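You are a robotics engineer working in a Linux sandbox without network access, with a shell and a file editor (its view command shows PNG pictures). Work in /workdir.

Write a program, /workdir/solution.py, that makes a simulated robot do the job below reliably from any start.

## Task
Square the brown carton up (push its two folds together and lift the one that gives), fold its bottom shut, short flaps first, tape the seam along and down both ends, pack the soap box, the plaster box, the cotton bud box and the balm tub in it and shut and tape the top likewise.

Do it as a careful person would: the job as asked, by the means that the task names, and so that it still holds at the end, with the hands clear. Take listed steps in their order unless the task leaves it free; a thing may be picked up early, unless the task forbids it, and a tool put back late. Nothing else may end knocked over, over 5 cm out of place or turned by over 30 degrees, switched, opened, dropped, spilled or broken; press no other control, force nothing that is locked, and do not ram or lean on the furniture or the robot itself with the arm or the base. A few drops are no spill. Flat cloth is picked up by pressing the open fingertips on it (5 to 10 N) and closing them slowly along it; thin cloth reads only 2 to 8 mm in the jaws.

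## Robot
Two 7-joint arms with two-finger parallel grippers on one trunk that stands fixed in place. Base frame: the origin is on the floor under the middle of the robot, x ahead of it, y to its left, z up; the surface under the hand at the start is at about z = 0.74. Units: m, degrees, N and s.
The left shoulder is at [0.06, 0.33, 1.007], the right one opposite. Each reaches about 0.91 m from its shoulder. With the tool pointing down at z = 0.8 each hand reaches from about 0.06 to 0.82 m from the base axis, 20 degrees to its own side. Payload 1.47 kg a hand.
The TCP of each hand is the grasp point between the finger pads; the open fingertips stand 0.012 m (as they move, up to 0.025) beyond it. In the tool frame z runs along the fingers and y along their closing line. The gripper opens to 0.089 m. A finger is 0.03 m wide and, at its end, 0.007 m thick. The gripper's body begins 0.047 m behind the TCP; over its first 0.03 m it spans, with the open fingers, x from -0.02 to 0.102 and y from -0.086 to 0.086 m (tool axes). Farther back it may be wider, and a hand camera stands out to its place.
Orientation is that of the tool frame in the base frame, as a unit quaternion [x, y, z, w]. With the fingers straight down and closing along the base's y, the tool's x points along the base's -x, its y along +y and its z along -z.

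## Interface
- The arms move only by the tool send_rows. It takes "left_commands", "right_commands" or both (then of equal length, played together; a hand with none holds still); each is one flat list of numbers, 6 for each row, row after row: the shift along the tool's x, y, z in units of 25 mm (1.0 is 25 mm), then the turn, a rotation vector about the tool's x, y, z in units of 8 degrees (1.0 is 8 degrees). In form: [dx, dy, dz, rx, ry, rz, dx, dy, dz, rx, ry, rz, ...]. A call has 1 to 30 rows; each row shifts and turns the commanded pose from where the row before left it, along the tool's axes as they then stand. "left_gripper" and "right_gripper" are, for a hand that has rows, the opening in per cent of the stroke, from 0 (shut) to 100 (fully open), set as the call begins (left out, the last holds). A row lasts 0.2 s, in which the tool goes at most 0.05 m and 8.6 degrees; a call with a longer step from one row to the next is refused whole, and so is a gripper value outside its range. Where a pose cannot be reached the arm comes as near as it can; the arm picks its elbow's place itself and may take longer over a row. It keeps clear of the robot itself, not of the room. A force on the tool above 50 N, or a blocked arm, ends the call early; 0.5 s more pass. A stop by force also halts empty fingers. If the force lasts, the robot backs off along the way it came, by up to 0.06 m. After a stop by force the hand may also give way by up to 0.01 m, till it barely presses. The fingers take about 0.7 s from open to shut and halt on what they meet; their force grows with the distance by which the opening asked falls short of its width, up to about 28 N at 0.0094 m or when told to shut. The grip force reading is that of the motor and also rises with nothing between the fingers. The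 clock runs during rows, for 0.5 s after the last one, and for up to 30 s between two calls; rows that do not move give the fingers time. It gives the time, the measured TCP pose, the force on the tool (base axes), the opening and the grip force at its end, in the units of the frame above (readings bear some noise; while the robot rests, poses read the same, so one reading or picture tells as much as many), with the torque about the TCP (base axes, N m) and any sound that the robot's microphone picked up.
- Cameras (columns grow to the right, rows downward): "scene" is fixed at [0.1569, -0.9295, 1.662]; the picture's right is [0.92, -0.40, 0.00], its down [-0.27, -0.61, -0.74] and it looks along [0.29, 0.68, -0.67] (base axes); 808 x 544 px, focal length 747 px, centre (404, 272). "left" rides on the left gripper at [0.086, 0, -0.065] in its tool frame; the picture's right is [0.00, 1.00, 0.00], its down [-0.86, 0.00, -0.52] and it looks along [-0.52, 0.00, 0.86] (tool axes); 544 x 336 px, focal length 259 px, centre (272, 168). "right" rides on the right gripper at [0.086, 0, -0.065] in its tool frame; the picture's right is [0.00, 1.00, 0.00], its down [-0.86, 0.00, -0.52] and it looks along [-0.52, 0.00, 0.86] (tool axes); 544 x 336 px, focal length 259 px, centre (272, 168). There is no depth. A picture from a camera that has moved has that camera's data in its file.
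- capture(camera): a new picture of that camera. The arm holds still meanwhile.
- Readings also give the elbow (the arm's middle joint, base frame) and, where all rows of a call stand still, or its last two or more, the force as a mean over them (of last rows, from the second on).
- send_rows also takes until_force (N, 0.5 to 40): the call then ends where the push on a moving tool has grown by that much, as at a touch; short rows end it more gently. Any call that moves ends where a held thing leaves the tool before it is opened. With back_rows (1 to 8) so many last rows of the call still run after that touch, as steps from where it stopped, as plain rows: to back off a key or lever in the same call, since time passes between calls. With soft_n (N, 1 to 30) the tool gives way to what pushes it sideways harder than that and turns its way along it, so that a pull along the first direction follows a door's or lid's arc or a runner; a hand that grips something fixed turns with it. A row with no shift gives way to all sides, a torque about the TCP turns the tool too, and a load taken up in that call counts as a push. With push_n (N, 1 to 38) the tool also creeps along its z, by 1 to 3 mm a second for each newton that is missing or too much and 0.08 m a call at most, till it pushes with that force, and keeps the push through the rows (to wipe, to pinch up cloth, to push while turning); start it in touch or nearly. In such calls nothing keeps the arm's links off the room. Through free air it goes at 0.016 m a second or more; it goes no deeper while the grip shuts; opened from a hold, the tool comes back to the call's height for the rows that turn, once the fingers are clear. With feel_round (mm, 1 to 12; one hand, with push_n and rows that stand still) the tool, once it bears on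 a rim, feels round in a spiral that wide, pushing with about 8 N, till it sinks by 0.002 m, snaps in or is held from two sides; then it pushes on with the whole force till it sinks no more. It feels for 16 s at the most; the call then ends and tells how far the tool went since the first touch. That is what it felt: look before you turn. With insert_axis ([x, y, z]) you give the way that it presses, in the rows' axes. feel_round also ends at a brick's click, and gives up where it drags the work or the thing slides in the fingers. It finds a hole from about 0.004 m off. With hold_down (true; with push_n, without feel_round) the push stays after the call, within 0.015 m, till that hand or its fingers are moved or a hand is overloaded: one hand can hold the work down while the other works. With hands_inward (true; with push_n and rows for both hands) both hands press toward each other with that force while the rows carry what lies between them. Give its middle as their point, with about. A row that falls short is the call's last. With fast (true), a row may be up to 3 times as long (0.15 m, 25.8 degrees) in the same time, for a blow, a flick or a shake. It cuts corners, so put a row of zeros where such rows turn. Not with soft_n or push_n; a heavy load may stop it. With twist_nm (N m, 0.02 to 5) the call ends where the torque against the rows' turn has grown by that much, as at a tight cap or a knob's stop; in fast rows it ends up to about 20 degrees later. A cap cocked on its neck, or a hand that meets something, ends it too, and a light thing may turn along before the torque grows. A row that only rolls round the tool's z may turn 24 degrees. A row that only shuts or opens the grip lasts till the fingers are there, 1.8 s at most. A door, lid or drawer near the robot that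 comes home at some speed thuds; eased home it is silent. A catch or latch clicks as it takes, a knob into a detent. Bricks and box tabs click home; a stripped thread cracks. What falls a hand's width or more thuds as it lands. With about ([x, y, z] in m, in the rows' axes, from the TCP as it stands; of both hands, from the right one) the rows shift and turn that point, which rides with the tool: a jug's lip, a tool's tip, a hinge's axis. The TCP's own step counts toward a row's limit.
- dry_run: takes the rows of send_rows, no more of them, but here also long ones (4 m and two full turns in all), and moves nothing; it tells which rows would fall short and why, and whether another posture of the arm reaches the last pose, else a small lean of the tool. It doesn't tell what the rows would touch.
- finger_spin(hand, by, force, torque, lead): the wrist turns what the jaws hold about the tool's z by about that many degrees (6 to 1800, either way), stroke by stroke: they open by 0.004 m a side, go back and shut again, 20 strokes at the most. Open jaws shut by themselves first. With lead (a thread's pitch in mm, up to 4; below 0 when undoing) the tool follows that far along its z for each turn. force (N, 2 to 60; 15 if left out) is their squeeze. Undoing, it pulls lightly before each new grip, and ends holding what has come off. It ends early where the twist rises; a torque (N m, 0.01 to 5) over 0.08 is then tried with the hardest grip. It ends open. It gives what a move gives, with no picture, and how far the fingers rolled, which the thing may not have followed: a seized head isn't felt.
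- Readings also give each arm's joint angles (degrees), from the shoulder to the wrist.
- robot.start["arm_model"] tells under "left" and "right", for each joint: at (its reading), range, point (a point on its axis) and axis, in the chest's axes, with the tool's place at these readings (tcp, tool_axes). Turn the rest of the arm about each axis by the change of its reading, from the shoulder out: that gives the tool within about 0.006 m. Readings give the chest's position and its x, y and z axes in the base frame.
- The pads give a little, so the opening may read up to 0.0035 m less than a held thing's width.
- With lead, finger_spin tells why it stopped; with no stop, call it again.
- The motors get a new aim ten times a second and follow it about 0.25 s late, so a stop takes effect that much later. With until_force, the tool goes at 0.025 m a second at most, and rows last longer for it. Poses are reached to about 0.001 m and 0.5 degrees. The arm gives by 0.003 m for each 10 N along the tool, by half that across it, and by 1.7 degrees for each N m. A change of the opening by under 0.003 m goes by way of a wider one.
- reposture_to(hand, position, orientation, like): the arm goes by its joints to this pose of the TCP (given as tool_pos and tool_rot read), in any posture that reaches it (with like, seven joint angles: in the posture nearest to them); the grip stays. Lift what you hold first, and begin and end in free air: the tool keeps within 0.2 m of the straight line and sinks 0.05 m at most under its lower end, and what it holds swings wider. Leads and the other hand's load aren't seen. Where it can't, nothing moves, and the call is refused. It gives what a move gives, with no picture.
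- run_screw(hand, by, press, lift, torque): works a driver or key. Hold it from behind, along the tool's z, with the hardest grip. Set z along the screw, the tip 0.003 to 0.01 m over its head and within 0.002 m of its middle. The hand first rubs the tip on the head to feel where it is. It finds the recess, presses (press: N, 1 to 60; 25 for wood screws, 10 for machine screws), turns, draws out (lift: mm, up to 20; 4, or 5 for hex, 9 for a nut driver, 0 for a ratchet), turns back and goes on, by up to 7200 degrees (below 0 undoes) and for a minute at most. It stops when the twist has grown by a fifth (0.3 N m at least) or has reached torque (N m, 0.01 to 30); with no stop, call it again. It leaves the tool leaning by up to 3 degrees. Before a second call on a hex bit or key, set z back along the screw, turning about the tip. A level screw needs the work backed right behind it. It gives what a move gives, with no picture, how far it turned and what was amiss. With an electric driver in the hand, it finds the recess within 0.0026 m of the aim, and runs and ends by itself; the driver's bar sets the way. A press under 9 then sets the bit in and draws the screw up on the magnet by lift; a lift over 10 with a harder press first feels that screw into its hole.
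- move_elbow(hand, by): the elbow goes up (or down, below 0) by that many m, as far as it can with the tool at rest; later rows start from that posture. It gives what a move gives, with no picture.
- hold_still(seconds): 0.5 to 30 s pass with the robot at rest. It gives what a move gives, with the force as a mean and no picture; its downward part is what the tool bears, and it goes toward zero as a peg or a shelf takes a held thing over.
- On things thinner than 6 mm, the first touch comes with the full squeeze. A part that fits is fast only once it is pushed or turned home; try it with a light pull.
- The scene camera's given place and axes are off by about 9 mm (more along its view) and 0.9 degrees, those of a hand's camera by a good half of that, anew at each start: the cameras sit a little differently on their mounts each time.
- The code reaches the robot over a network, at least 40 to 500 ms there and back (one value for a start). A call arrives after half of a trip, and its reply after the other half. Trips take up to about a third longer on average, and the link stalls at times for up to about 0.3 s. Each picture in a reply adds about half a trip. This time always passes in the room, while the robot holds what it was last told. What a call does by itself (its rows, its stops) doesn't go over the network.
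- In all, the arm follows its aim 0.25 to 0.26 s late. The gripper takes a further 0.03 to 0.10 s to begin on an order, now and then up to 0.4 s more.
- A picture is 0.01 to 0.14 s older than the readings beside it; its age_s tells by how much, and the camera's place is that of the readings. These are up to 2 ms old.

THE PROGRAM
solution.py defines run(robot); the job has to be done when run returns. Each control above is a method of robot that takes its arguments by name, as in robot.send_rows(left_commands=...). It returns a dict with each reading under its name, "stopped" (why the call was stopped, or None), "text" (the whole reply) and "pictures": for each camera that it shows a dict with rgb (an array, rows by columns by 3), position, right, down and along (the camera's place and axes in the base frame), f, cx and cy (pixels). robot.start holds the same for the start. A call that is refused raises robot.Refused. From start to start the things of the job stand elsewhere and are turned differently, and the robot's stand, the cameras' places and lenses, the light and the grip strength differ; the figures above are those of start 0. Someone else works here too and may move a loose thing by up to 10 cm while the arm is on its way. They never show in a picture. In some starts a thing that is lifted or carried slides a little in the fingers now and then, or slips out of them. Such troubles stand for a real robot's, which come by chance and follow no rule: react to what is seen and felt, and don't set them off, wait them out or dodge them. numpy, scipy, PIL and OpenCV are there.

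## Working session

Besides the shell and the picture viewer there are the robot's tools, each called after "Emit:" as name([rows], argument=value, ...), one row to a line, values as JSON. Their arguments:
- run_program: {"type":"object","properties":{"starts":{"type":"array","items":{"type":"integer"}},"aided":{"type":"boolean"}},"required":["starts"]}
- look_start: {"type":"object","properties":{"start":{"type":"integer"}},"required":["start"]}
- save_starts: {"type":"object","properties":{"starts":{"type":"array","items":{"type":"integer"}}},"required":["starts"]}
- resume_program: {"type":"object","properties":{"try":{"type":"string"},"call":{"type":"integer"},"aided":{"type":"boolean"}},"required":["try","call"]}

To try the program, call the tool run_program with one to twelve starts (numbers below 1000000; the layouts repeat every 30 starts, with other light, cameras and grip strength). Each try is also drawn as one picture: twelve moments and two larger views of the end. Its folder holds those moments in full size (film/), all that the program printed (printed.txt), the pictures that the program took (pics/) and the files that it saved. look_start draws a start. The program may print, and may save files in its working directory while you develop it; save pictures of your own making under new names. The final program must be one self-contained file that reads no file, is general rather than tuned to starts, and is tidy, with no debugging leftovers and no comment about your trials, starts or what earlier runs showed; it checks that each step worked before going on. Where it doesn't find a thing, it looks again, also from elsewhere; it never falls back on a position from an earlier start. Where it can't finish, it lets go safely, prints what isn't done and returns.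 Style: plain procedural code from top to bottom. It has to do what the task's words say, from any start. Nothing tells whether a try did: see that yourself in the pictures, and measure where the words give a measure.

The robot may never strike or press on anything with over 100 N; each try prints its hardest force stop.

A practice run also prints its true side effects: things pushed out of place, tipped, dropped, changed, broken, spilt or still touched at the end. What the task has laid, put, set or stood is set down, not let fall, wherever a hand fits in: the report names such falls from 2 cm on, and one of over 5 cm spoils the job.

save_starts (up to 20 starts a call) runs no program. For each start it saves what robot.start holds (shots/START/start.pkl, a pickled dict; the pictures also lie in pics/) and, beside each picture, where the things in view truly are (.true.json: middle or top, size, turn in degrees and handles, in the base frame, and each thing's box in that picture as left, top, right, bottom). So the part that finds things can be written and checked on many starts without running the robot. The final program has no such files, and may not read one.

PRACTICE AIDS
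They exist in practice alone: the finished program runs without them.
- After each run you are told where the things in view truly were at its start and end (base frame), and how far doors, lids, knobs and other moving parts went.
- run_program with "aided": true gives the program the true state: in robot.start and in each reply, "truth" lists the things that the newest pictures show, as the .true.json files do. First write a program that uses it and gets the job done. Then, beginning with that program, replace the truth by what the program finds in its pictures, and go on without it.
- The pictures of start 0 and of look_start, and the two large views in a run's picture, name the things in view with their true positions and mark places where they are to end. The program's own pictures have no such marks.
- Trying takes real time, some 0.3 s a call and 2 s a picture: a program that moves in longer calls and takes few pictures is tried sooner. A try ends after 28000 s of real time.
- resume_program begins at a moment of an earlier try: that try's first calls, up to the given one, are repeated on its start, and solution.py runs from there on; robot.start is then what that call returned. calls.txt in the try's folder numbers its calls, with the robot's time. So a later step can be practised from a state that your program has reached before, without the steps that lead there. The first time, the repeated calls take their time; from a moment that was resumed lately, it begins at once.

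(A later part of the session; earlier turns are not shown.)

```bash
cd /workdir; wc -l src/*.py; cat dev/mk.sh; cat src/d_mend.py
```

```text
  310 src/a_base.py
  315 src/b_see.py
   42 src/b_truth.py
  603 src/c_steps.py
  272 src/d_mend.py
 1542 total
#!/bin/bash
# mk.sh truth|see [try N]
cd /workdir
{ cat src/a_base.py; [ $1 = truth ] && cat src/b_truth.py || cat src/b_see.py; cat src/c_steps.py src/d_mend.py; [ $1 = see ] && sed -n '/^def true_box/,/^def see_carton/p' src/b_truth.py | head -n -1
if [ -n "$2" ]; then echo "_SRC='$(ls -d /workdir/runs/$2*)/rec.pkl'; _N=$3"; else echo "_SRC=None; _N=0"; fi; echo "_DROP=${DROP:-None}; _STOP=${STOP:-None}"; cat dev/proxy2.py; } > solution.py; python -m py_compile solution.py
# ---------------------------------------------------------------- putting things right

def let_go():
    """Draw the hands back, put down what they hold, and lift them clear."""
    S.update({hand: measured(hand) for hand in HANDS})
    for hand in ("right", "left"):
        if not S["way out"][hand] and S[hand][0][2] < 1.0:
            shift(hand, 0.035 * (Z if hand in S["holding"] else -S[hand][1][:, 2]), step=0.01)
        while S["way out"][hand]:
            go({hand: S["way out"][hand].pop()}, step=0.012, spin=3)
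    rise(["left"])
    for hand, (least, taken_at) in list(S["holding"].items()):
        if taken_at:
            go({hand: shifted(taken_at, Z * 0.22)}, step=0.03, spin=6)
            go({hand: shifted(taken_at, Z * 0.08)}, step=0.03)
            go({hand: taken_at}, until_force=4)
            release(hand, least + 0.025)
        else:
            return_gun()
    rise(height=1.06)


def find_carton():
    """Look for the carton from above, in any stance and with its flaps at any fold that a broken-off step may leave."""
    box = S["box"]
    others = [{"angle": angle} for angle in (2.0, 35.0, 65.0, 90.0) if box["stance"] == "lying"]
    others += [{"stance": stance} for stance in STANCES if box["angle"] > 70]
    others += [folded(box, short, short, long, long) for short, long in ((0, 0), (85, 0), (85, 50), (90, 90))]
    for ahead, reach in ((0, 0.09), (0.1, 0.18), (-0.08, 0.18)):
        views = [look_down(hand, box["mid"][0] + ahead, box["mid"][1] + 0.2 * SIDES[hand]) for hand in HANDS]
        found = carton_in(views, [nudge_box({**box, **other}, np.zeros(8)) for other in [{}] + others], 45, reach)
        if found:
            S["box"] = found
            return
    raise Trouble("the carton is not to be seen")


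def find_stray(hand, name, near):
    """Look for a thing that may lie anyhow: from two sides, first where it was lost and then all round the carton."""
    tilts = [turn(Y, pitch) @ turn(X, roll) for pitch, roll in product((0, 25, 50, -20), range(0, 360, 45))]
    (x, y, z), other = S["box"]["mid"], HANDS[hand == "left"]
    swing(other, (np.array([0.35, 0.42 * SIDES[other], 1.06]), tool_axes(-Z, X)), CAMERA_FAR)
    for spot in (near, (x + 0.1, y + 0.15), (x + 0.1, y - 0.15), (x, y + 0.3 * SIDES[hand]), (x - 0.08, y)):
        views = S["views"] = []
        for aside in (1, -1):
            target = np.array([np.clip(spot[0], 0.35, 0.68), spot[1], TABLE + 0.03])
            out = (target - shoulder(hand)) * [1, 1, 0]
            eye = target - unit(out) * max(0, norm(out) - 0.58) + [0.05 * aside, 0.07 * aside, 0.43]
            swing(hand, camera_pose(target, target - eye, norm(target - eye), -X), CAMERA_FAR)
            views.append(photo(hand))
        if name in GOODS:
            thing = good_in(views, name) or good_in(views[::-1], name)
        else:
            thing = gun_in(views, [guess for view, floor in product(views, (TABLE, z + HALF_H)) for guess in gun_guesses(view, tilts, floor)])
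        if thing:
            return thing
    raise Trouble("the %s is not to be seen" % name)


def distances(points):
    """How far each of the points is from the leaflet and the carton."""
    leaflet = points - S["leaflet"]
    gaps = [np.maximum(leaflet @ [-cos(36), 0, sin(36)], np.abs(leaflet[:, 1]) - 0.27)]
    for part in carton_shape(S["box"]):
        edges = part[[4, 2, 1]] - part[0]
        gaps.append(np.linalg.norm(points - part[0] - np.clip((points - part[0]) @ edges.T / (edges ** 2).sum(1), 0, 1) @ edges, axis=1))
    return np.min(gaps, 0)


def room(poses, width):
    """How far a hand that is this wide open stays from the table, the leaflet and the carton."""
    half = [(x, width / 2 + 0.003, z, 0.005) for x in (-0.011, 0.011) for z in (0.018, 0.0)]
    half += [(0, width / 2 + 0.015, -0.035, 0.014), (0, 0.04 + 0.38 * width, -0.055, 0.012), (0, 0.028, -0.07, 0.026), (0, 0.022, -0.105, 0.033)]
    balls = np.vstack([half, np.array(half) * [1, -1, 1, 1], [(0, 0, -0.15, 0.043), (-0.042, 0, -0.106, 0.022), (0.095, 0, -0.086, 0.025)]])
    at = np.vstack([position + balls[:, :3] @ axes.T for position, axes in poses])
    return (np.minimum(distances(at), at[:, 2] - TABLE) - np.tile(balls[:, 3], len(poses))).min()


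def reachable(hand, poses):
    """Whether the arm can go through these poses one after the other."""
    try:
        joints = posture(hand, poses[0], CAMERA_FAR)
        for a, b in zip(poses, poses[1:]):
            for pose in between(a, b, 3):
                joints = solve(hand, pose, joints)
    except Trouble:
        return False
    return True


def reach_in(hand, points, closings, opening, depth=0.0, leans=lambda fingers: True):
    """Bring the fingertips a depth past the first of the points, closing along one of the lines.

    The hand is as upright as there is room for at all the points. Returns whether there was room."""
    options = []
    for closing, sign, pitch, roll in product(closings, (1, -1), range(-45, 46, 15), range(-30, 31, 10)):
        axes = closing_along(sign * closing, -Z) @ turn(Y, pitch) @ turn(X, roll)
        poses = [place(point, axes, [0, 0, tip_length(opening - 0.02) - depth]) for point in points]
        arms = [norm(position - WRIST * axes[:, 2] - shoulder(hand)) for position, _ in poses]
        if axes[0, 0] > -0.1 and axes[2, 2] < -0.6 and leans(axes[:, 2]) and 0.3 < min(arms) <= max(arms) < 0.68:
            spare = room([shifted(pose, -back * axes[:, 2]) for pose, back in product(poses, (0, 0.03, 0.06, 0.1))], opening)
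            if spare > -0.003:
                options.append((2 * abs(roll) + abs(pitch) + 50 * axes[2, 2] - 8000 * min(spare, 0.008), poses))
    for _, poses in sorted(options, key=lambda option: option[0]):
        ready = shifted(poses[0], -0.1 * poses[0][1][:, 2])
        high = shifted(ready, Z * max(0, 1.02 - ready[0][2]))
        if reachable(hand, [high, ready] + poses):
            swing(hand, high, CAMERA_FAR)
            grip(hand, opening)
            advance(hand, ready, touch)
            advance(hand, poses[0], touch, force=6)
            return True
    return False


def seize(hand, point, closings, width, *how):
    """Grip a stray thing of this width and draw it up. Returns whether there was room for the hand."""
    if not reach_in(hand, [point], closings, width + 0.02, *how):
        return False
    grip(hand, 0)
    if abs(reading(hand, "width") - width) > 0.012:
        grip(hand, width + 0.02)
        raise Trouble("the fingers did not get the stray thing")
    S["holding"][hand], S["way out"][hand] = (width - 0.012, S[hand]), []
    shift(hand, -0.1 * S[hand][1][:, 2], step=0.008)
    return True


def shove(hand, parts, middle, goal):
    """Push a stray thing that lies too close to the carton to be gripped into the open, as nearly toward the goal as there is room for."""
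    corners, outlines = np.vstack(parts), [cv2.convexHull(np.float32(part[:, :2])) for part in parts]
    middle = np.array([middle[0], middle[1], TABLE + 0.016])
    for way in sorted((turn(Z, yaw) @ X for yaw in range(0, 360, 15)), key=lambda way: way @ (middle - goal)):
        start, end = middle, middle + 0.05 * way
        while max(cv2.pointPolygonTest(outline, start[:2], True) for outline in outlines) > -0.024:
            start = start - 0.004 * way
        gaps = [distances(corners + far * way).min() for far in (0, 0.03, 0.06, 0.1)]
        if min(gaps) > min(gaps[0], 0.02) - 0.005 and end[0] + 0.05 * way[0] > min(middle[0], S["work"][0]) - 0.01:
            if reach_in(hand, [start, middle, end], [way, np.cross(Z, way)], 0):
                shift(hand, end - start, until_force=12)
                S["way out"][hand] = []
                shift(hand, -0.015 * way, step=0.005)
                shift(hand, -0.1 * S[hand][1][:, 2], step=0.015)
                return rise(height=1.06)
    raise Trouble("the hand finds no room beside the stray thing")


def set_down(hand, spot, end_heading, height, toward=0 * Y):
    """Carry what the hand has seized to a spot, over the carton if need be, and lower it till the fingertips are at about the height.

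    A thing that stood on edge is leant toward one side, so that it comes to lie flat."""
    (start, axes), width, mid = S[hand], reading(hand, "width"), S["box"]["mid"]
    crossing = (start - mid)[1] * np.sign((spot - mid)[1]) < HALF_L + 0.08
    high = np.vstack(carton_shape(S["box"]))[:, 2].max() + 0.17 if crossing else 0.96
    axes = closing_along(axes[:, 1] * [1, 1, 0], axes[:, 2])
    yaw = np.clip(end_heading, -110, 110) - heading(axes)
    leant = Rotation.from_rotvec(np.radians(42) * np.cross(Z, toward)).as_matrix()
    end = place(np.array([spot[0], spot[1], TABLE + height]), leant @ turn(Z, yaw) @ axes, [0, 0, TIP])
    for k in (0, 0.5, 1):
        point = (start + (end[0] - start) * k) * [1, 1, 0] + Z * high
        outward = tool_axes(cos(22) * -Z + sin(22) * unit((point - shoulder(hand)) * [1, 1, 0]), turn(Z, yaw * k) @ axes[:, 0])
        go({hand: (point, outward)}, step=0.02, spin=5)
    go({hand: shifted(end, Z * 0.13)}, step=0.02, spin=5)
    go({hand: end}, until_force=3)
    go({hand: end}, until_force=5, widths={hand: width - 0.003})
    release(hand, width + 0.025)
    shift(hand, -0.08 * end[1][:, 2], step=0.01)
    rise(height=1.06)


def fetch_gun(near):
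    """Bring a tape gun that fell back to its place, the right way up. It is turned over at a free spot beside that place."""
    home = S["home"]
    free = np.array([S["leaflet"][0] - 0.155, home[0][1] - 0.03, TABLE + GUN_HALF])
    for _ in range(9):
        gun = find_stray("right", "tape gun", near)
        if at_home(gun):
            return
        (nose, across, face), hub, near = gun[1].T, gun[0] + gun[1] @ GUN_HUB, free
        if face[2] < -0.97 and norm(gun[0] - free) < 0.05 and nose[0] < -cos(30):
            lift_gun(level(gun))
            return_gun()
            continue
        if abs(face[2]) > 0.75:
            # The side plate covers the handle's neck where it lies uppermost.
            neck = np.array([-0.05 if face[2] > 0 else -0.062, GUN_GRIP[1], 0])
            if seize("right", gun[0] + gun[1] @ neck, [across], 0.021, 0.01, lambda fingers: fingers @ nose > -0.1):
                goal = home if face[2] > 0 else (free, turn(Y, 180))
                yaw = (heading(goal[1]) - heading(gun[1]) + 180) % 360 - 180
                set_down("right", goal[0] + goal[1] @ neck, heading(S["right"][1]) + yaw, 0.018)
                continue
        elif seize("right", hub, [face], 2 * GUN_HALF, -0.02, lambda fingers: fingers @ nose < 0.5):
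            set_down("right", free, 0, 0.05, Y * np.sign(face @ S["right"][1][:, 1]))
            continue
        shove("right", gun_shape(gun), hub, home[0])
        near = hub
    raise Trouble("the tape gun cannot be brought back")


def fetch_good(name, near):
    """Lay one of the goods that fell flat on a free spot. One that fell into the carton and cannot be gripped there stays in it."""
    width, _, height = GOODS[name]
    for _ in range(7):
        good = find_stray("left", name, near)
        if name in S["packed"] and in_carton(good):
            return
        S["packed"].discard(name)
        if handy(name, good):
            return
        flat, tall = abs(good[1][2, 2]) > cos(45), np.abs(good[1][2]) @ GOODS[name]
        if name == "balm tub" and flat:
            closings = [good[1] @ turn(Z, yaw) @ X for yaw in range(0, 180, 30)]
        else:
            closings = [good[1][:, 0 if flat else 2]]
        others = [other[0] for other in (good_in(S["views"][:1], other) for other in GOODS if other != name) if other]
        spots = [S["box"]["mid"] + [x, y, 0] for x, y in product((0, 0.06, 0.12, 0.18), (0.25, 0.31, 0.37, 0.43, 0.49))]
        near = max(spots, key=lambda spot: min([0.14] + [norm((other - spot)[:2]) for other in others]))
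        if seize("left", good[0], closings, width if flat else height, 0.02 - tall / 2):
            set_down("left", near, 0, 0.005, Y * (not flat))
        elif in_carton(good):
            S["packed"].add(name)
            return
        else:
            shove("left", good_shape(name, good), good[0], near)
            near = good[0]
    raise Trouble("the %s cannot be brought back" % name)


# ---------------------------------------------------------------- the job

def attempt(step, *arguments):
    """Do a step. Where it goes wrong, put things in order and do it again. Returns whether it was done."""
    for tries in range(7):
        try:
            if tries:
                let_go()
            if tries and "box" in S:
                find_carton()
                if S["astray"] == "tape gun":
                    fetch_gun(S["lost at"])
                elif S["astray"]:
                    fetch_good(S["astray"], S["lost at"])
                S["astray"] = None
                if step is not carry_carton and S["stance"] != "lying" and not in_place(S["box"]):
                    if S["box"]["stance"] != S["stance"]:
                        raise Trouble("the carton has fallen over")
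                    carry_carton(0, 0, S["stance"])
            step(*arguments)
            return True
        except (Trouble, S["robot"].Refused) as trouble:
            print("Trouble:", trouble)
            S["lost at"] = S["right" if S["astray"] == "tape gun" else "left"][0]
    return False


def run(robot):
    S.clear()
    S.update({"robot": robot, "now": robot.start, "heard": [], "white": {}, "holding": {}, "way out": {hand: [] for hand in HANDS},
              "astray": None, "stance": "lying", "rolled": False, "strips": [], "packed": set()})
    S.update({hand: measured(hand) for hand in HANDS})
    steps = [("find the carton", survey), ("square the carton", square_up),
             ("stand it bottom up", carry_carton, -10, 80, "bottom up"),
             ("fold the bottom's short flaps", fold_short_flaps), ("shut and tape the bottom", shut_and_tape),
             ("lay it on its side", carry_carton, 80, -10, "lying"), ("stand it upright", carry_carton, 80, -10, "upright"),
             *[("pack the " + name, pack, name, end, side) for name, end, side in zip(GOODS, (-1, -1, 1, 1), (1, -1, 1, -1))],
             ("fold the top's short flaps", fold_short_flaps), ("shut and tape the top", shut_and_tape)]
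    while steps and attempt(*steps[0][1:]):
        steps.pop(0)
    if steps:
        print("Not done:", ", ".join(step[0] for step in steps))
        with suppress(Trouble, robot.Refused):
            let_go()
```

```bash
cd /workdir; cat src/a_base.py
```

```text
"""Square a flat carton, shut and tape its bottom, pack four goods in it, shut and tape its top.

Lengths are in metres and angles in degrees. A pose is (position, 3 x 3 axes) of a TCP. A carton's
own level axes are u (along its length, to the left) and v (across it, away from the robot).
"""
import re
from contextlib import suppress
from itertools import product

import cv2
import numpy as np
from scipy.spatial.transform import Rotation

X, Y, Z = np.eye(3)
HANDS = ("left", "right")
SIDES = {"left": 1, "right": -1}
TABLE = 0.74

# The gripper, in tool axes.
STROKE = 0.089
TIP = 0.0243
WRIST = 0.27
CAMERA_AT = np.array([0.086, 0.0, -0.065])
CAMERA_AXES = np.array([[0, -0.8565, -0.5163], [1, 0, 0], [0, -0.5163, 0.8565]])
# Wrist joint angles that pick an arm's posture.
CAMERA_FAR, CAMERA_OUT, CAMERA_UP, FROM_NEAR = (0, 70, 0), (20, 60, 90), (75, 55, -145), (-70, 20, 90)

# The carton: half its outer length, width and shut height, and the height of its middle by stance.
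HALF_L, HALF_W, HALF_H, FLAP = 0.113, 0.0785, 0.0525, 0.075
STANCES = {"lying": 0, "bottom up": 90, "upright": -90}
MIDDLE = {"lying": 0.0785, "bottom up": 0.126, "upright": 0.0525}

# The tape gun, in its own axes: x from handle to nose, z up as it lies.
ROLLER, ROLLER_R = np.array([0.142, -0.0505, 0.0]), 0.012
GUN_HUB = np.array([0.0368, 0.0095, 0.0])
GUN_NOSE = np.array([0.152, -0.019, -0.029])
GUN_GRIP = np.array([-0.095, -0.017, -0.006])
GUN_HALF = 0.029
GUN_WEIGHT, GUN_MASS_AT = 4.0, np.array([0.035, 0.0, 0.0])

# The goods: width, length and height.
GOODS = {"soap box": (0.052, 0.082, 0.030), "plaster box": (0.050, 0.075, 0.026),
         "cotton bud box": (0.050, 0.085, 0.034), "balm tub": (0.052, 0.052, 0.033)}
TRAY_TOP = TABLE + 0.006

# Colours as a hue, its tolerance and the least saturation, in the plane of log(red / green) and log(blue / green).
COLOURS = {"card": (-47, 23, 0.16), "tape": (-52, 20, 0.3), "red": (0, 24, 0.3), "soap box": (-81, 11, 0.34),
           "plaster box": (0, 20, 0.3), "cotton bud box": (135, 28, 0.26), "balm tub": (-150, 28, 0.2)}

S = {}


class Trouble(Exception):
    """A step did not go as it should."""


# ---------------------------------------------------------------- geometry

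def sin(a):
    return np.sin(np.radians(a))


def cos(a):
    return np.cos(np.radians(a))


def norm(v):
    return float(np.linalg.norm(v))


def unit(v):
    return np.asarray(v, float) / norm(v)


def turn(axis, angle):
    x, y, z = unit(axis)
    k = np.array([[0, -z, y], [z, 0, -x], [-y, x, 0]])
    return np.eye(3) + sin(angle) * k + (1 - cos(angle)) * k @ k


def rotvec(axes):
    return Rotation.from_matrix(axes).as_rotvec()


def tool_axes(z, x):
    z = unit(z)
    x = unit(x - z * (x @ z))
    return np.column_stack([x, np.cross(z, x), z])


def closing_along(y, z):
    return tool_axes(y, z)[:, [1, 2, 0]]


def heading(axes):
    return float(np.degrees(np.arctan2(axes[1, 0], axes[0, 0])))


def tip_length(width):
    return float(np.interp(width, [0, 0.0127, 0.036, 0.0623, STROKE], [TIP, 0.0251, 0.0246, 0.0208, 0.0123]))


def place(point, axes, offset):
    """The pose that brings a point of the tool (offset) to a point in the room."""
    return point - axes @ np.asarray(offset, float), axes


def shifted(pose, by):
    return pose[0] + by, pose[1]


def camera_pose(target, along, distance, down):
    """The pose from which a hand's camera looks at the target, with its picture's down as given."""
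    view = tool_axes(along, down)
    camera = np.column_stack([-view[:, 1], view[:, 0], view[:, 2]])
    return place(target - view[:, 2] * distance, Rotation.from_matrix(camera @ CAMERA_AXES.T).as_matrix(), CAMERA_AT)


# ---------------------------------------------------------------- arm model

def shoulder(hand):
    return np.array([0.06, 0.33 * SIDES[hand], 1.007])


def forward(hand, joints):
    """The TCP's position and axes, the Jacobian and the elbow at these joint angles."""
    model, chest = S["robot"].start["arm_model"][hand], np.array(S["robot"].start["chest position"])
    axes, shift, points, hinges = np.eye(3), np.zeros(3), [], []
    for axis, point, rest, angle in zip(model["axis"], model["point"], model["at"], joints):
        point = chest + point
        points.append(axes @ point + shift)
        hinges.append(axes @ unit(axis))
        step = turn(axis, angle - rest)
        shift, axes = shift + axes @ (point - step @ point), axes @ step
    tcp, hinges = axes @ (chest + model["tcp"]) + shift, np.array(hinges)
    jacobian = np.vstack([np.cross(hinges, tcp - points).T, 0.3 * hinges.T])
    return tcp, Rotation.from_matrix(axes @ np.array(model["tool_axes"]).T).as_matrix(), jacobian, points[3]


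def solve(hand, pose, joints):
    limits = np.array(S["robot"].start["arm_model"][hand]["range"])
    for _ in range(80):
        tcp, axes, jacobian, _ = forward(hand, joints)
        error = np.r_[pose[0] - tcp, 0.3 * rotvec(pose[1] @ axes.T)]
        if norm(error) < 2e-4:
            return joints
        step = jacobian.T @ np.linalg.solve(jacobian @ jacobian.T + 1e-4 * np.eye(6), error)
        joints = np.clip(joints + np.degrees(step * min(1, 0.3 / np.abs(step).max())), limits[:, 0] + 3, limits[:, 1] - 3)
    raise Trouble("a pose is out of the %s arm's reach" % hand)


def posture(hand, pose, wrist):
    """Joint angles for a pose, with the wrist near the given angles and the elbow high."""
    limits = np.array(S["robot"].start["arm_model"][hand]["range"])

    def cost(q):
        return 0.02 * (((2 * q - limits.sum(1)) / (limits[:, 1] - limits[:, 0])) ** 8).sum() - forward(hand, q)[3][2]

    joints = solve(hand, pose, np.array([25, 15, 0, 120, *wrist], float))
    for _ in range(60):
        free = np.linalg.svd(forward(hand, joints)[2])[2][-1]
        slope = cost(joints + free) - cost(joints - free)
        if abs(slope) < 2e-5:
            break
        joints = solve(hand, pose, joints - free * np.clip(slope * 4000, -6, 6))
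    return joints


# ---------------------------------------------------------------- moving

def reading(hand, name):
    return np.array(S["now"][hand + "_" + name], float)


def measured(hand):
    return reading(hand, "tool_pos"), Rotation.from_quat(reading(hand, "tool_rot")).as_matrix()


def between(a, b, count):
    spin = rotvec(a[1].T @ b[1])
    return [(a[0] + (b[0] - a[0]) * k, a[1] @ Rotation.from_rotvec(spin * k).as_matrix())
            for k in np.linspace(0, 1, count + 1)[1:]]


def commands(start, path):
    rows = []
    for a, b in zip([start] + path, path):
        rows += [*(a[1].T @ (b[0] - a[0]) / 0.025), *(np.degrees(rotvec(a[1].T @ b[1])) / 8)]
    return [float(x) for x in rows]


def note(reply):
    S["now"] = reply
    for line in re.findall(r"heard:(.*)", reply["text"]):
        S["heard"] += re.findall(r"[a-z]+", line)


def play(paths, widths=None, **options):
    """Run the hands along their lists of poses. Returns False where a touch ended the move."""
    count = len(next(iter(paths.values())))
    while count:
        call = dict(options)
        before = {hand: measured(hand) for hand in HANDS}
        for hand, path in paths.items():
            call[hand + "_commands"] = commands(S[hand], path[:30])
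            S[hand] = path[:30][-1]
            if widths and hand in widths:
                call[hand + "_gripper"] = float(np.clip(100 * widths[hand] / STROKE, 0, 100))
        note(S["robot"].send_rows(**call))
        stopped, short = S["now"]["stopped"], "out of reach" in S["now"]["text"]
        if stopped or short:
            for hand in HANDS:
                if hand in paths:
                    S[hand] = measured(hand)
                elif stopped and "measured one" in stopped:
                    # A stop also takes the push off a hand that stands still.
                    note(S["robot"].send_rows(**{hand + "_commands": commands(before[hand], between(before[hand], S[hand], 2))}))
        for hand, (least, _) in list(S["holding"].items()):
            if reading(hand, "width") < least:
                del S["holding"][hand]
                raise Trouble("a thing slipped out of the %s hand" % hand)
        if short:
            raise Trouble("a pose is out of reach")
        if stopped and "as was asked" in stopped:
            return False
        if stopped and "left the tool" not in stopped:
            raise Trouble("the arm met something")
        if stopped:
            # Fingers that merely lift off a surface stop the call too: go on from where the hands are.
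            row = int(re.search(r"row (\d+)", stopped).group(1)) - 1
            paths = {hand: between(S[hand], path[min(row, count - 1)], 3) + path[row + 1:] for hand, path in paths.items()}
        else:
            paths = {hand: path[30:] for hand, path in paths.items()}
        count = len(next(iter(paths.values())))
    return True


def go(targets, step=0.04, spin=8.0, rows=1, widths=None, **options):
    """Move the hands straight to their poses, by at most step and spin a row."""
    for hand, (position, axes) in targets.items():
        rows = max(rows, norm(position - S[hand][0]) / step, np.degrees(norm(rotvec(S[hand][1].T @ axes))) / spin)
    return play({hand: between(S[hand], pose, int(np.ceil(rows))) for hand, pose in targets.items()}, widths, **options)


def sweep(poses_at, values, widths=None, **options):
    """Move through poses_at(value), one row for each value."""
    stations = [poses_at(value) for value in values]
    return play({hand: [poses[hand] for poses in stations] for hand in stations[0]}, widths, **options)


def span(a, b, step):
    return np.linspace(a, b, int(abs(b - a) / step) + 2)[1:]


def shift(hand, by, **options):
    return go({hand: shifted(S[hand], by)}, **options)


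def grip(hand, width):
    go({hand: S[hand]}, rows=4, widths={hand: width})


def wait(seconds):
    note(S["robot"].hold_still(seconds=seconds))


def swing(hand, pose, wrist):
    """Take an empty hand through free air to a pose, in the posture that the wrist angles pick."""
    start, goal = reading(hand, "joint angles"), posture(hand, pose, wrist)
    lowest = min(S[hand][0][2], pose[0][2])
    for k in np.linspace(0, 1, int(np.abs(goal - start).max() / 70) + 2)[1:]:
        joints = start + (goal - start) * k
        position, axes = pose if k == 1 else forward(hand, joints)[:2]
        position = np.maximum(position, [-1, -1, lowest])
        joints = solve(hand, (position, axes), joints)
        note(S["robot"].reposture_to(hand=hand, position=position.tolist(), like=joints.tolist(),
                                     orientation=Rotation.from_matrix(axes).as_quat().tolist()))
        if S["now"]["stopped"]:
            S[hand] = measured(hand)
            raise Trouble("the arm met something")
        S[hand] = (position, axes)


def rise(hands=HANDS, height=1.0):
    """Lift the hands to a height where they clear all things on the table, and draw in one that would get out of reach."""
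    low = {hand: shifted(S[hand], Z * (height - S[hand][0][2])) for hand in hands if S[hand][0][2] < height - 0.005}
    for hand, (position, axes) in low.items():
        arm = position - WRIST * axes[:, 2] - shoulder(hand)
        low[hand] = (position - unit(arm * [1, 1, 0]) * 1.2 * max(0, norm(arm) - 0.69), axes)
    if low:
        go(low, step=0.03)


def release(hand, width):
    del S["holding"][hand]
    grip(hand, width)


def advance(hand, pose, move=go, **options):
    """Move into a narrow place, and keep the way back out of it."""
    S["way out"][hand].append(S[hand])
    move({hand: pose}, **options)


def touch(targets, force=8, **options):
    """Move where nothing should be in the way, and stop where something is."""
    if not go(targets, until_force=force, **options):
        raise Trouble("a hand met something on its way")
```

```bash
cd /workdir; cat src/b_see.py
```

```text
# ---------------------------------------------------------------- shapes
# A shape is a list of convex parts, each an array of its corners.

def slab(origin, *edges):
    return origin + np.array(list(product((0, 1), repeat=3))) @ np.array(edges)


def drum(middle, radius, half):
    ring = middle + radius * np.column_stack([cos(np.arange(0, 360, 15)), sin(np.arange(0, 360, 15)), np.zeros(24)])
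    return np.vstack([ring - Z * half, ring + Z * half])


def carton_shape(box):
    """The four walls, then the bottom's and the top's flaps, each in the order left, right, front, back."""
    u, angle = box["u"], box["angle"]
    roll = turn(u, STANCES[box["stance"]])
    up, back = roll @ box["v"], roll @ Z
    across, left = sin(angle) * back - cos(angle) * u, sin(angle) * u + cos(angle) * back
    walls = [(0.11 * u, 0.075 * across, left, 0.047), (-0.11 * u, 0.075 * across, -left, 0.047),
             (-0.075 * across, 0.11 * u, -back, 0.051), (0.075 * across, 0.11 * u, back, 0.051)]
    parts = [slab(box["mid"] + at - half - 0.0505 * up, 2 * half, 0.101 * up, 0.003 * out) for at, half, out, _ in walls]
    for end, flaps in ((-up, box["bottom"]), (up, box["top"])):
        for (at, half, out, hinge), fold in zip(walls, flaps):
            half, face = half - 0.004 * unit(half), cos(fold) * out + sin(fold) * end
            corner = box["mid"] + at + hinge * end + 0.0015 * (out - face) - half
            parts.append(slab(corner, 2 * half, FLAP * (cos(fold) * end - sin(fold) * out), 0.003 * face))
    return parts


def gun_shape(gun, names=("handle", "roll", "roller")):
    """The named parts of the tape gun."""
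    if "gun parts" not in S:
        handle = [slab([-0.1525, -0.0275, -0.0155] + 0.003 * (1 - e), *np.diag([0.129, 0.021, 0.031] - 0.006 * (1 - e))) for e in np.eye(3)]
        S["gun parts"] = {"handle": np.vstack(handle), "roll": drum(GUN_HUB, 0.054, 0.025), "roller": drum(ROLLER, ROLLER_R, 0.028)}
    return [gun[0] + S["gun parts"][name] @ gun[1].T for name in names]


def good_shape(name, good):
    size = np.array(GOODS[name])
    part = drum(np.zeros(3), size[0] / 2, size[2] / 2) if name == "balm tub" else slab(-size / 2, *np.diag(size))
    return [good[0] + part @ good[1].T]


def nudge_pose(pose, by):
    return pose[0] + by[:3], Rotation.from_rotvec(np.radians(by[3:])).as_matrix() @ pose[1]


def upper_end(box):
    return "top" if box["stance"] == "upright" else "bottom"


def nudge_box(box, by):
    """The carton shifted and turned on the table, with its walls and upper flaps bent a little."""
    u, angle, end = turn(Z, by[2]) @ box["u"], box["angle"] + by[3] * sin(box["angle"]), upper_end(box)
    height = 0.004 + 0.075 * sin(angle) if box["stance"] == "lying" else MIDDLE[box["stance"]]
    mid = np.array([box["mid"][0] + by[0], box["mid"][1] + by[1], TABLE + height])
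    return {**box, "mid": mid, "u": u, "v": np.cross(u, Z), "angle": angle, end: box[end] + by[4:8]}


# ---------------------------------------------------------------- pictures

def photo(hand):
    """A view from a hand's camera: its place, and its colours against the white of the table."""
    picture = S["robot"].capture(camera=hand)["pictures"][hand]
    light = np.log(cv2.GaussianBlur(picture["rgb"].astype(np.float32), (0, 0), 0.7) + 4)
    tint, bright = light[..., ::2] - light[..., 1:2], light.mean(2)
    tint -= S["white"].setdefault(hand, np.median(tint[bright > np.percentile(bright, 60)], 0))
    shade = np.percentile(bright, 90) - bright
    return {"hand": hand, "position": np.array(picture["position"]), "axes": np.column_stack([picture["right"], picture["down"], picture["along"]]),
            "f": picture["f"], "centre": np.array([picture["cx"], picture["cy"]]) - 0.5, "tint": tint,
            "hue": np.degrees(np.arctan2(tint[..., 1], tint[..., 0])), "saturation": np.linalg.norm(tint, axis=2),
            "shade": shade, "black": (shade > 0.95) & (np.linalg.norm(tint, axis=2) < 0.2)}


def coloured(view, name):
    hue, tolerance, least = COLOURS[name]
    return (np.abs((view["hue"] - hue + 180) % 360 - 180) < tolerance) & (view["saturation"] > least)


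def evidence(own, unknown=False):
    """For each pixel: 1 where it has the thing's colour, -1 where it has not, 0 where something may hide the thing."""
    return np.where(own, 1, np.where(unknown, 0, -1)).astype(np.float32)


def camera(view):
    """A view's true place and axes, with the error of the camera's mount taken out."""
    offset, axes = nudge_pose((0, np.eye(3)), S["mount"][view["hand"]])
    return view["position"] + view["axes"] @ offset, view["axes"] @ axes


def project(view, points):
    position, axes = camera(view)
    local = (points - position) @ axes
    return view["centre"] + view["f"] * local[:, :2] / np.maximum(local[:, 2:], 0.02)


def blobs(view, mask, height):
    """Where the largest patches of a mask lie in the room, if they are at this height."""
    position, axes = camera(view)
    _, _, stats, middles = cv2.connectedComponentsWithStats(mask.astype(np.uint8))
    rays = [axes @ [*(middles[k] - view["centre"]) / view["f"], 1] for k in 1 + np.argsort(-stats[1:, 4])[:4] if stats[k, 4] > 25]
    return [position + ray * (height - position[2]) / ray[2] for ray in rays if ray[2] < -0.2]


def silhouette(view, parts):
    mask = np.zeros(view["hue"].shape, np.uint8)
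    for pixels in np.split(project(view, np.vstack(parts)), np.cumsum([len(part) for part in parts[:-1]])):
        cv2.fillConvexPoly(mask, cv2.convexHull(np.int32(16 * pixels)), 1, shift=4)
    return mask > 0


def outline(view, parts):
    """Points on a shape's outline in a view, as weights of the shape's corners, and the outline's normals there."""
    corners = np.vstack(parts)
    pixels, firsts = project(view, corners), np.cumsum([0] + [len(part) for part in parts])
    hulls = [a + cv2.convexHull(np.float32(pixels[a:b]), returnPoints=False)[:, 0] for a, b in zip(firsts, firsts[1:])]
    a, b = np.concatenate(hulls), np.concatenate([np.roll(hull, -1) for hull in hulls])
    length = np.linalg.norm(pixels[b] - pixels[a], axis=1) + 1e-9
    normals = (pixels[b] - pixels[a])[:, ::-1] * [1, -1] / length[:, None]
    counts = np.minimum(np.ceil(length / 5), 120).astype(int)
    edge = np.repeat(np.arange(len(a)), counts)
    share = np.concatenate([(np.arange(count) + 0.5) / count for count in counts])[:, None]
    weights = np.eye(len(corners))[a[edge]] * (1 - share) + np.eye(len(corners))[b[edge]] * share
    at = project(view, weights @ corners)
    keep = (length[edge] > 1.5) & np.all((at > 3) & (at < 2 * view["centre"] - 3), 1)
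    for step in (0.3, 3.0):
        beyond = (at + step * normals[edge]) @ normals.T - (pixels[a] * normals).sum(1)
        keep &= np.maximum.reduceat(beyond, np.cumsum([0] + [len(hull) for hull in hulls[:-1]]), axis=1).min(1) > 0
    return weights[keep], normals[edge][keep]


def edges(field, at, normals, reach):
    """How far along each normal the thing's colour ends (NaN: nowhere near), and whether the place is in plain sight."""
    steps = np.arange(-reach - 3, reach + 4)
    grid = np.float32(at[:, None] + steps[:, None] * normals[:, None])
    windows = np.lib.stride_tricks.sliding_window_view(cv2.remap(field, grid[..., 0], grid[..., 1], cv2.INTER_LINEAR), 7, 1)
    inside, outside = windows[..., :3].mean(2), windows[..., 4:].mean(2)
    score = np.where((inside > 0.6) & (outside < -0.6), inside - outside - 0.5 * np.abs(steps[3:-3]) / reach, 0)
    best, rows = score.argmax(1), np.arange(len(at))
    offsets = np.where(score[rows, best] > 0, steps[3:-3][best] + windows[rows, best, 1:6].sum(1) / 2, np.nan)
    return offsets, (windows[:, reach] != 0).all(1)


def fit(sights, nudge, guess, spread):
    """Nudge a guess, by about the spread, till its outlines lie on the edges that the pictures show.

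    A sight is a view, the evidence in it and a function that gives the shape for a guess.
    Returns the fitted guess and its merit: the points of the outline that agree, times their share of those in plain sight."""
    spread, moved = np.array(spread, float), np.zeros(len(spread))

    def misses(moved):
        state = nudge(guess, moved * spread)
        return np.concatenate([((project(view, weights @ np.vstack(shape(state))) - target) * normals).sum(1)
                               for view, shape, weights, normals, target in marks] + [np.zeros(0)])

    for reach in (24, 14, 8, 5, 4, 4):
        marks, plain, state = [], 0, nudge(guess, moved * spread)
        for view, field, shape in sights:
            weights, normals = outline(view, shape(state))
            if len(weights):
                at = project(view, weights @ np.vstack(shape(state)))
                offsets, visible = edges(field, at, normals, reach)
                found = np.isfinite(offsets)
                marks.append((view, shape, weights[found], normals[found], (at + offsets[:, None] * normals)[found]))
                plain += (found | visible).sum()
        miss, step = misses(moved), np.zeros(len(spread))
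        slopes = np.column_stack([misses(moved + 0.01 * d) - miss for d in np.eye(len(spread))]) / 0.01
        for _ in range(6):
            weighted = slopes.T / (reach ** 2 + 9 * (miss + slopes @ step) ** 2)
            step = -np.linalg.solve(weighted @ slopes + np.eye(len(spread)), weighted @ miss + moved)
        moved += step
    agree = int((np.abs(misses(moved)) < 2).sum())
    return nudge(guess, moved * spread), agree ** 2 / max(plain, 1)


def locate(sights, nudge, guesses, spread, least):
    """Fit the first guess, which is favoured, and those that cover most of the thing's colour. Returns the best fit, or None where it does not convince."""
    if not guesses:
        return None
    ranked = sorted(guesses[1:], key=lambda guess: -sum(field[silhouette(view, shape(guess))].sum() for view, field, shape in sights))
    fits = [fit(sights, nudge, guess, spread) for guess in guesses[:1] + ranked[:8]]
    best = np.argmax([merit * (1.08 if k == 0 else 1) for k, (_, merit) in enumerate(fits)])
    found, merit = fit(sights, nudge, fits[best][0], spread)
    S['q']=round(merit)
    return found if merit >= least else None


# ---------------------------------------------------------------- finding things

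def carton_sights(views):
    return [(view, evidence(coloured(view, "card"), np.any([view["black"]] + [coloured(view, name) for name in GOODS], 0)), carton_shape)
            for view in views]


def carton_in(views, boxes, least, reach=0.12):
    """The carton as one of the boxes, shifted by up to the reach."""
    steps = np.arange(-reach, reach + 0.001, 0.03)
    guesses = [nudge_box(box, np.r_[x, y, yaw, np.zeros(5)]) for box, x, y, yaw in product(boxes, steps, steps, (-25, 0, 25))]
    return locate(carton_sights(views), nudge_box, boxes + guesses, [0.02, 0.02, 10, 5, 4, 4, 4, 4], least * len(views))


def see_carton(hands, others=()):
    """Look at the carton. The others are further ways that it may be by now."""
    views = [photo(hand) for hand in hands]
    box = carton_in(views, [S["box"]] + [nudge_box({**S["box"], **other}, np.zeros(8)) for other in others], 27)
    if box is None:
        raise Trouble("the carton is not where it should be")
    S["box"], S["views"] = box, views
    return box


def calibrate(views, box):
    """Fit the carton and the mounts of both cameras together. Returns the carton, or None where the views disagree."""
    def nudge(guess, by):
        S["mount"] = {"left": by[8:14], "right": by[14:]}
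        return nudge_box(guess, by)

    for _ in range(2):
        box, merit = fit(carton_sights(views), nudge, box, [0.02, 0.02, 10, 5, 4, 4, 4, 4] + 2 * (3 * [0.005] + 3 * [0.6]))
    S['q']=round(merit)
    return box if merit > 60 * len(views) else None


def taped(view, box):
    """Whether the tape's track differs from the card beside it, down the end wall that faces the camera and along the near half of the seam."""
    end = SIDES[view["hand"]] * box["u"]
    spots = [(HALF_L * end - Z * depth, 0.055) for depth in (0.012, 0.022, 0.032)] + [(s * end, 0.035) for s in (0.1, 0.075, 0.05, 0.025)]
    across = np.outer([-0.013, -0.007, 0.007, 0.013, -0.046, -0.038, 0.038, 0.046], box["v"])
    # Where the tape mirrors a lamp, it differs in shade instead of in tint.
    tint = cv2.blur(np.dstack([view["tint"], 0.25 * view["shade"]]), (3, 3))
    S['q']=[]
    for spot, least in spots:
        pixels = np.float32(project(view, box["mid"] + Z * HALF_H + spot + across))
        tints = cv2.remap(tint, pixels[:, :1], pixels[:, 1:], cv2.INTER_LINEAR, borderMode=cv2.BORDER_REPLICATE)[:, 0]
        S['q'].append(round(100*norm(tints[:4].mean(0) - tints[4:].mean(0))))
        if norm(tints[:4].mean(0) - tints[4:].mean(0)) < least:
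            return False
    return True


def resting(view, mask, shape, anchor, tilts, floor):
    """Poses of a thing at each tilt and any heading, with its lowest point on the floor and its anchor on a patch of the mask."""
    poses = []
    for axes in tilts:
        height = floor - np.vstack(shape((0, axes)))[:, 2].min() + axes[2] @ anchor
        for spot, yaw in product(blobs(view, mask, height), range(0, 360, 20)):
            poses.append((spot - turn(Z, yaw) @ axes @ anchor, turn(Z, yaw) @ axes))
    return poses


def leeway(views):
    """How far a fit may move a thing. Only several views tell its height and tilt."""
    return [0.02, 0.02, 0.0025, 1.2, 1.2, 15] if len(views) == 1 else [0.02, 0.02, 0.015, 15, 15, 15]


def gun_in(views, guesses):
    """The tape gun near one of the guesses."""
    sights = []
    for view in views:
        red, card, carton = coloured(view, "red"), coloured(view, "card"), silhouette(view, carton_shape(S["box"]))
        sights += [(view, evidence(red, view["black"]), lambda gun: gun_shape(gun, ["handle"])),
                   (view, evidence(red | card & ~carton, view["black"] | card), gun_shape)]
    gun = locate(sights, nudge_pose, guesses, leeway(views), 35 * len(views))
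    if gun and len(views) > 1:
        # Rolled over about the line from its handle to its hub, the gun has nearly the same outline.
        axes = gun[1] @ turn(GUN_HUB - GUN_GRIP, 180)
        gun = locate(sights, nudge_pose, [gun, (gun[0] + (gun[1] - axes) @ GUN_HUB, axes)], leeway(views), 35 * len(views))
    return gun


def gun_guesses(view, tilts, floor=TABLE):
    return resting(view, coloured(view, "red"), gun_shape, GUN_GRIP, tilts, floor)


def held(seat):
    """The gun's pose in tool axes, for the place of its grip and three angles."""
    axes = turn(Z, seat[4]) @ turn(X, seat[5]) @ turn(Y, -seat[3]) @ np.diag([1.0, -1, -1])
    return seat[:3] - axes @ GUN_GRIP, axes


def see_held_gun():
    """Find how the gun sits in the right hand's fingers. Returns whether it was seen."""
    view, hand = photo("right"), measured("right")
    red, tape, black = coloured(view, "red"), coloured(view, "tape"), view["black"]

    def sight(field, *names):
        return view, field, lambda seat: gun_shape((hand[0] + hand[1] @ held(seat)[0], hand[1] @ held(seat)[1]), names)

    # The roll's face mirrors the room at this angle, so its rim is told by its shade and not by its colour.
    sights = [sight(evidence(red, black), "handle"), sight(evidence(tape, black | red), "roll"), sight(evidence(black, tape | red), "roller"),
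              sight(evidence(tape | red | (view["shade"] > 0.45)), "handle", "roll")]
    guesses = [np.array([x, 0, z, tilt, 0, 0]) for x, z, tilt in product((-0.018, -0.008, 0.002), (0.015, 0.03, 0.045), range(72, 115, 4))]
    seat = locate(sights, np.add, guesses, [0.008, 0.001, 0.008, 5, 1, 0.7], 25)
    if seat is not None:
        S["held"] = held(seat)
    return seat is not None


def good_evidence(view, name):
    mask = cv2.morphologyEx(coloured(view, name).astype(np.uint8), cv2.MORPH_CLOSE, np.ones((3, 3)))
    for contour in cv2.findContours(mask, cv2.RETR_EXTERNAL, cv2.CHAIN_APPROX_SIMPLE)[0]:
        cv2.fillConvexPoly(mask, cv2.convexHull(contour), 1)
    fingers = view["black"] & (np.arange(len(mask)) > 190)[:, None]
    return evidence((mask > 0) & ~fingers, fingers)


def good_in(views, name, floor=TRAY_TOP, tilts=(np.eye(3), turn(Y, 90), turn(X, 90))):
    """One of the goods, resting at about the floor's height with one of the tilts."""
    sights = [(view, good_evidence(view, name), lambda good: good_shape(name, good)) for view in views]
    guesses = resting(views[0], sights[0][1] > 0, sights[0][2], np.zeros(3), tilts, floor)
    return locate(sights, nudge_pose, [good for good in guesses if good[1][1].sum() > 0], leeway(views), 14 * len(views))
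```

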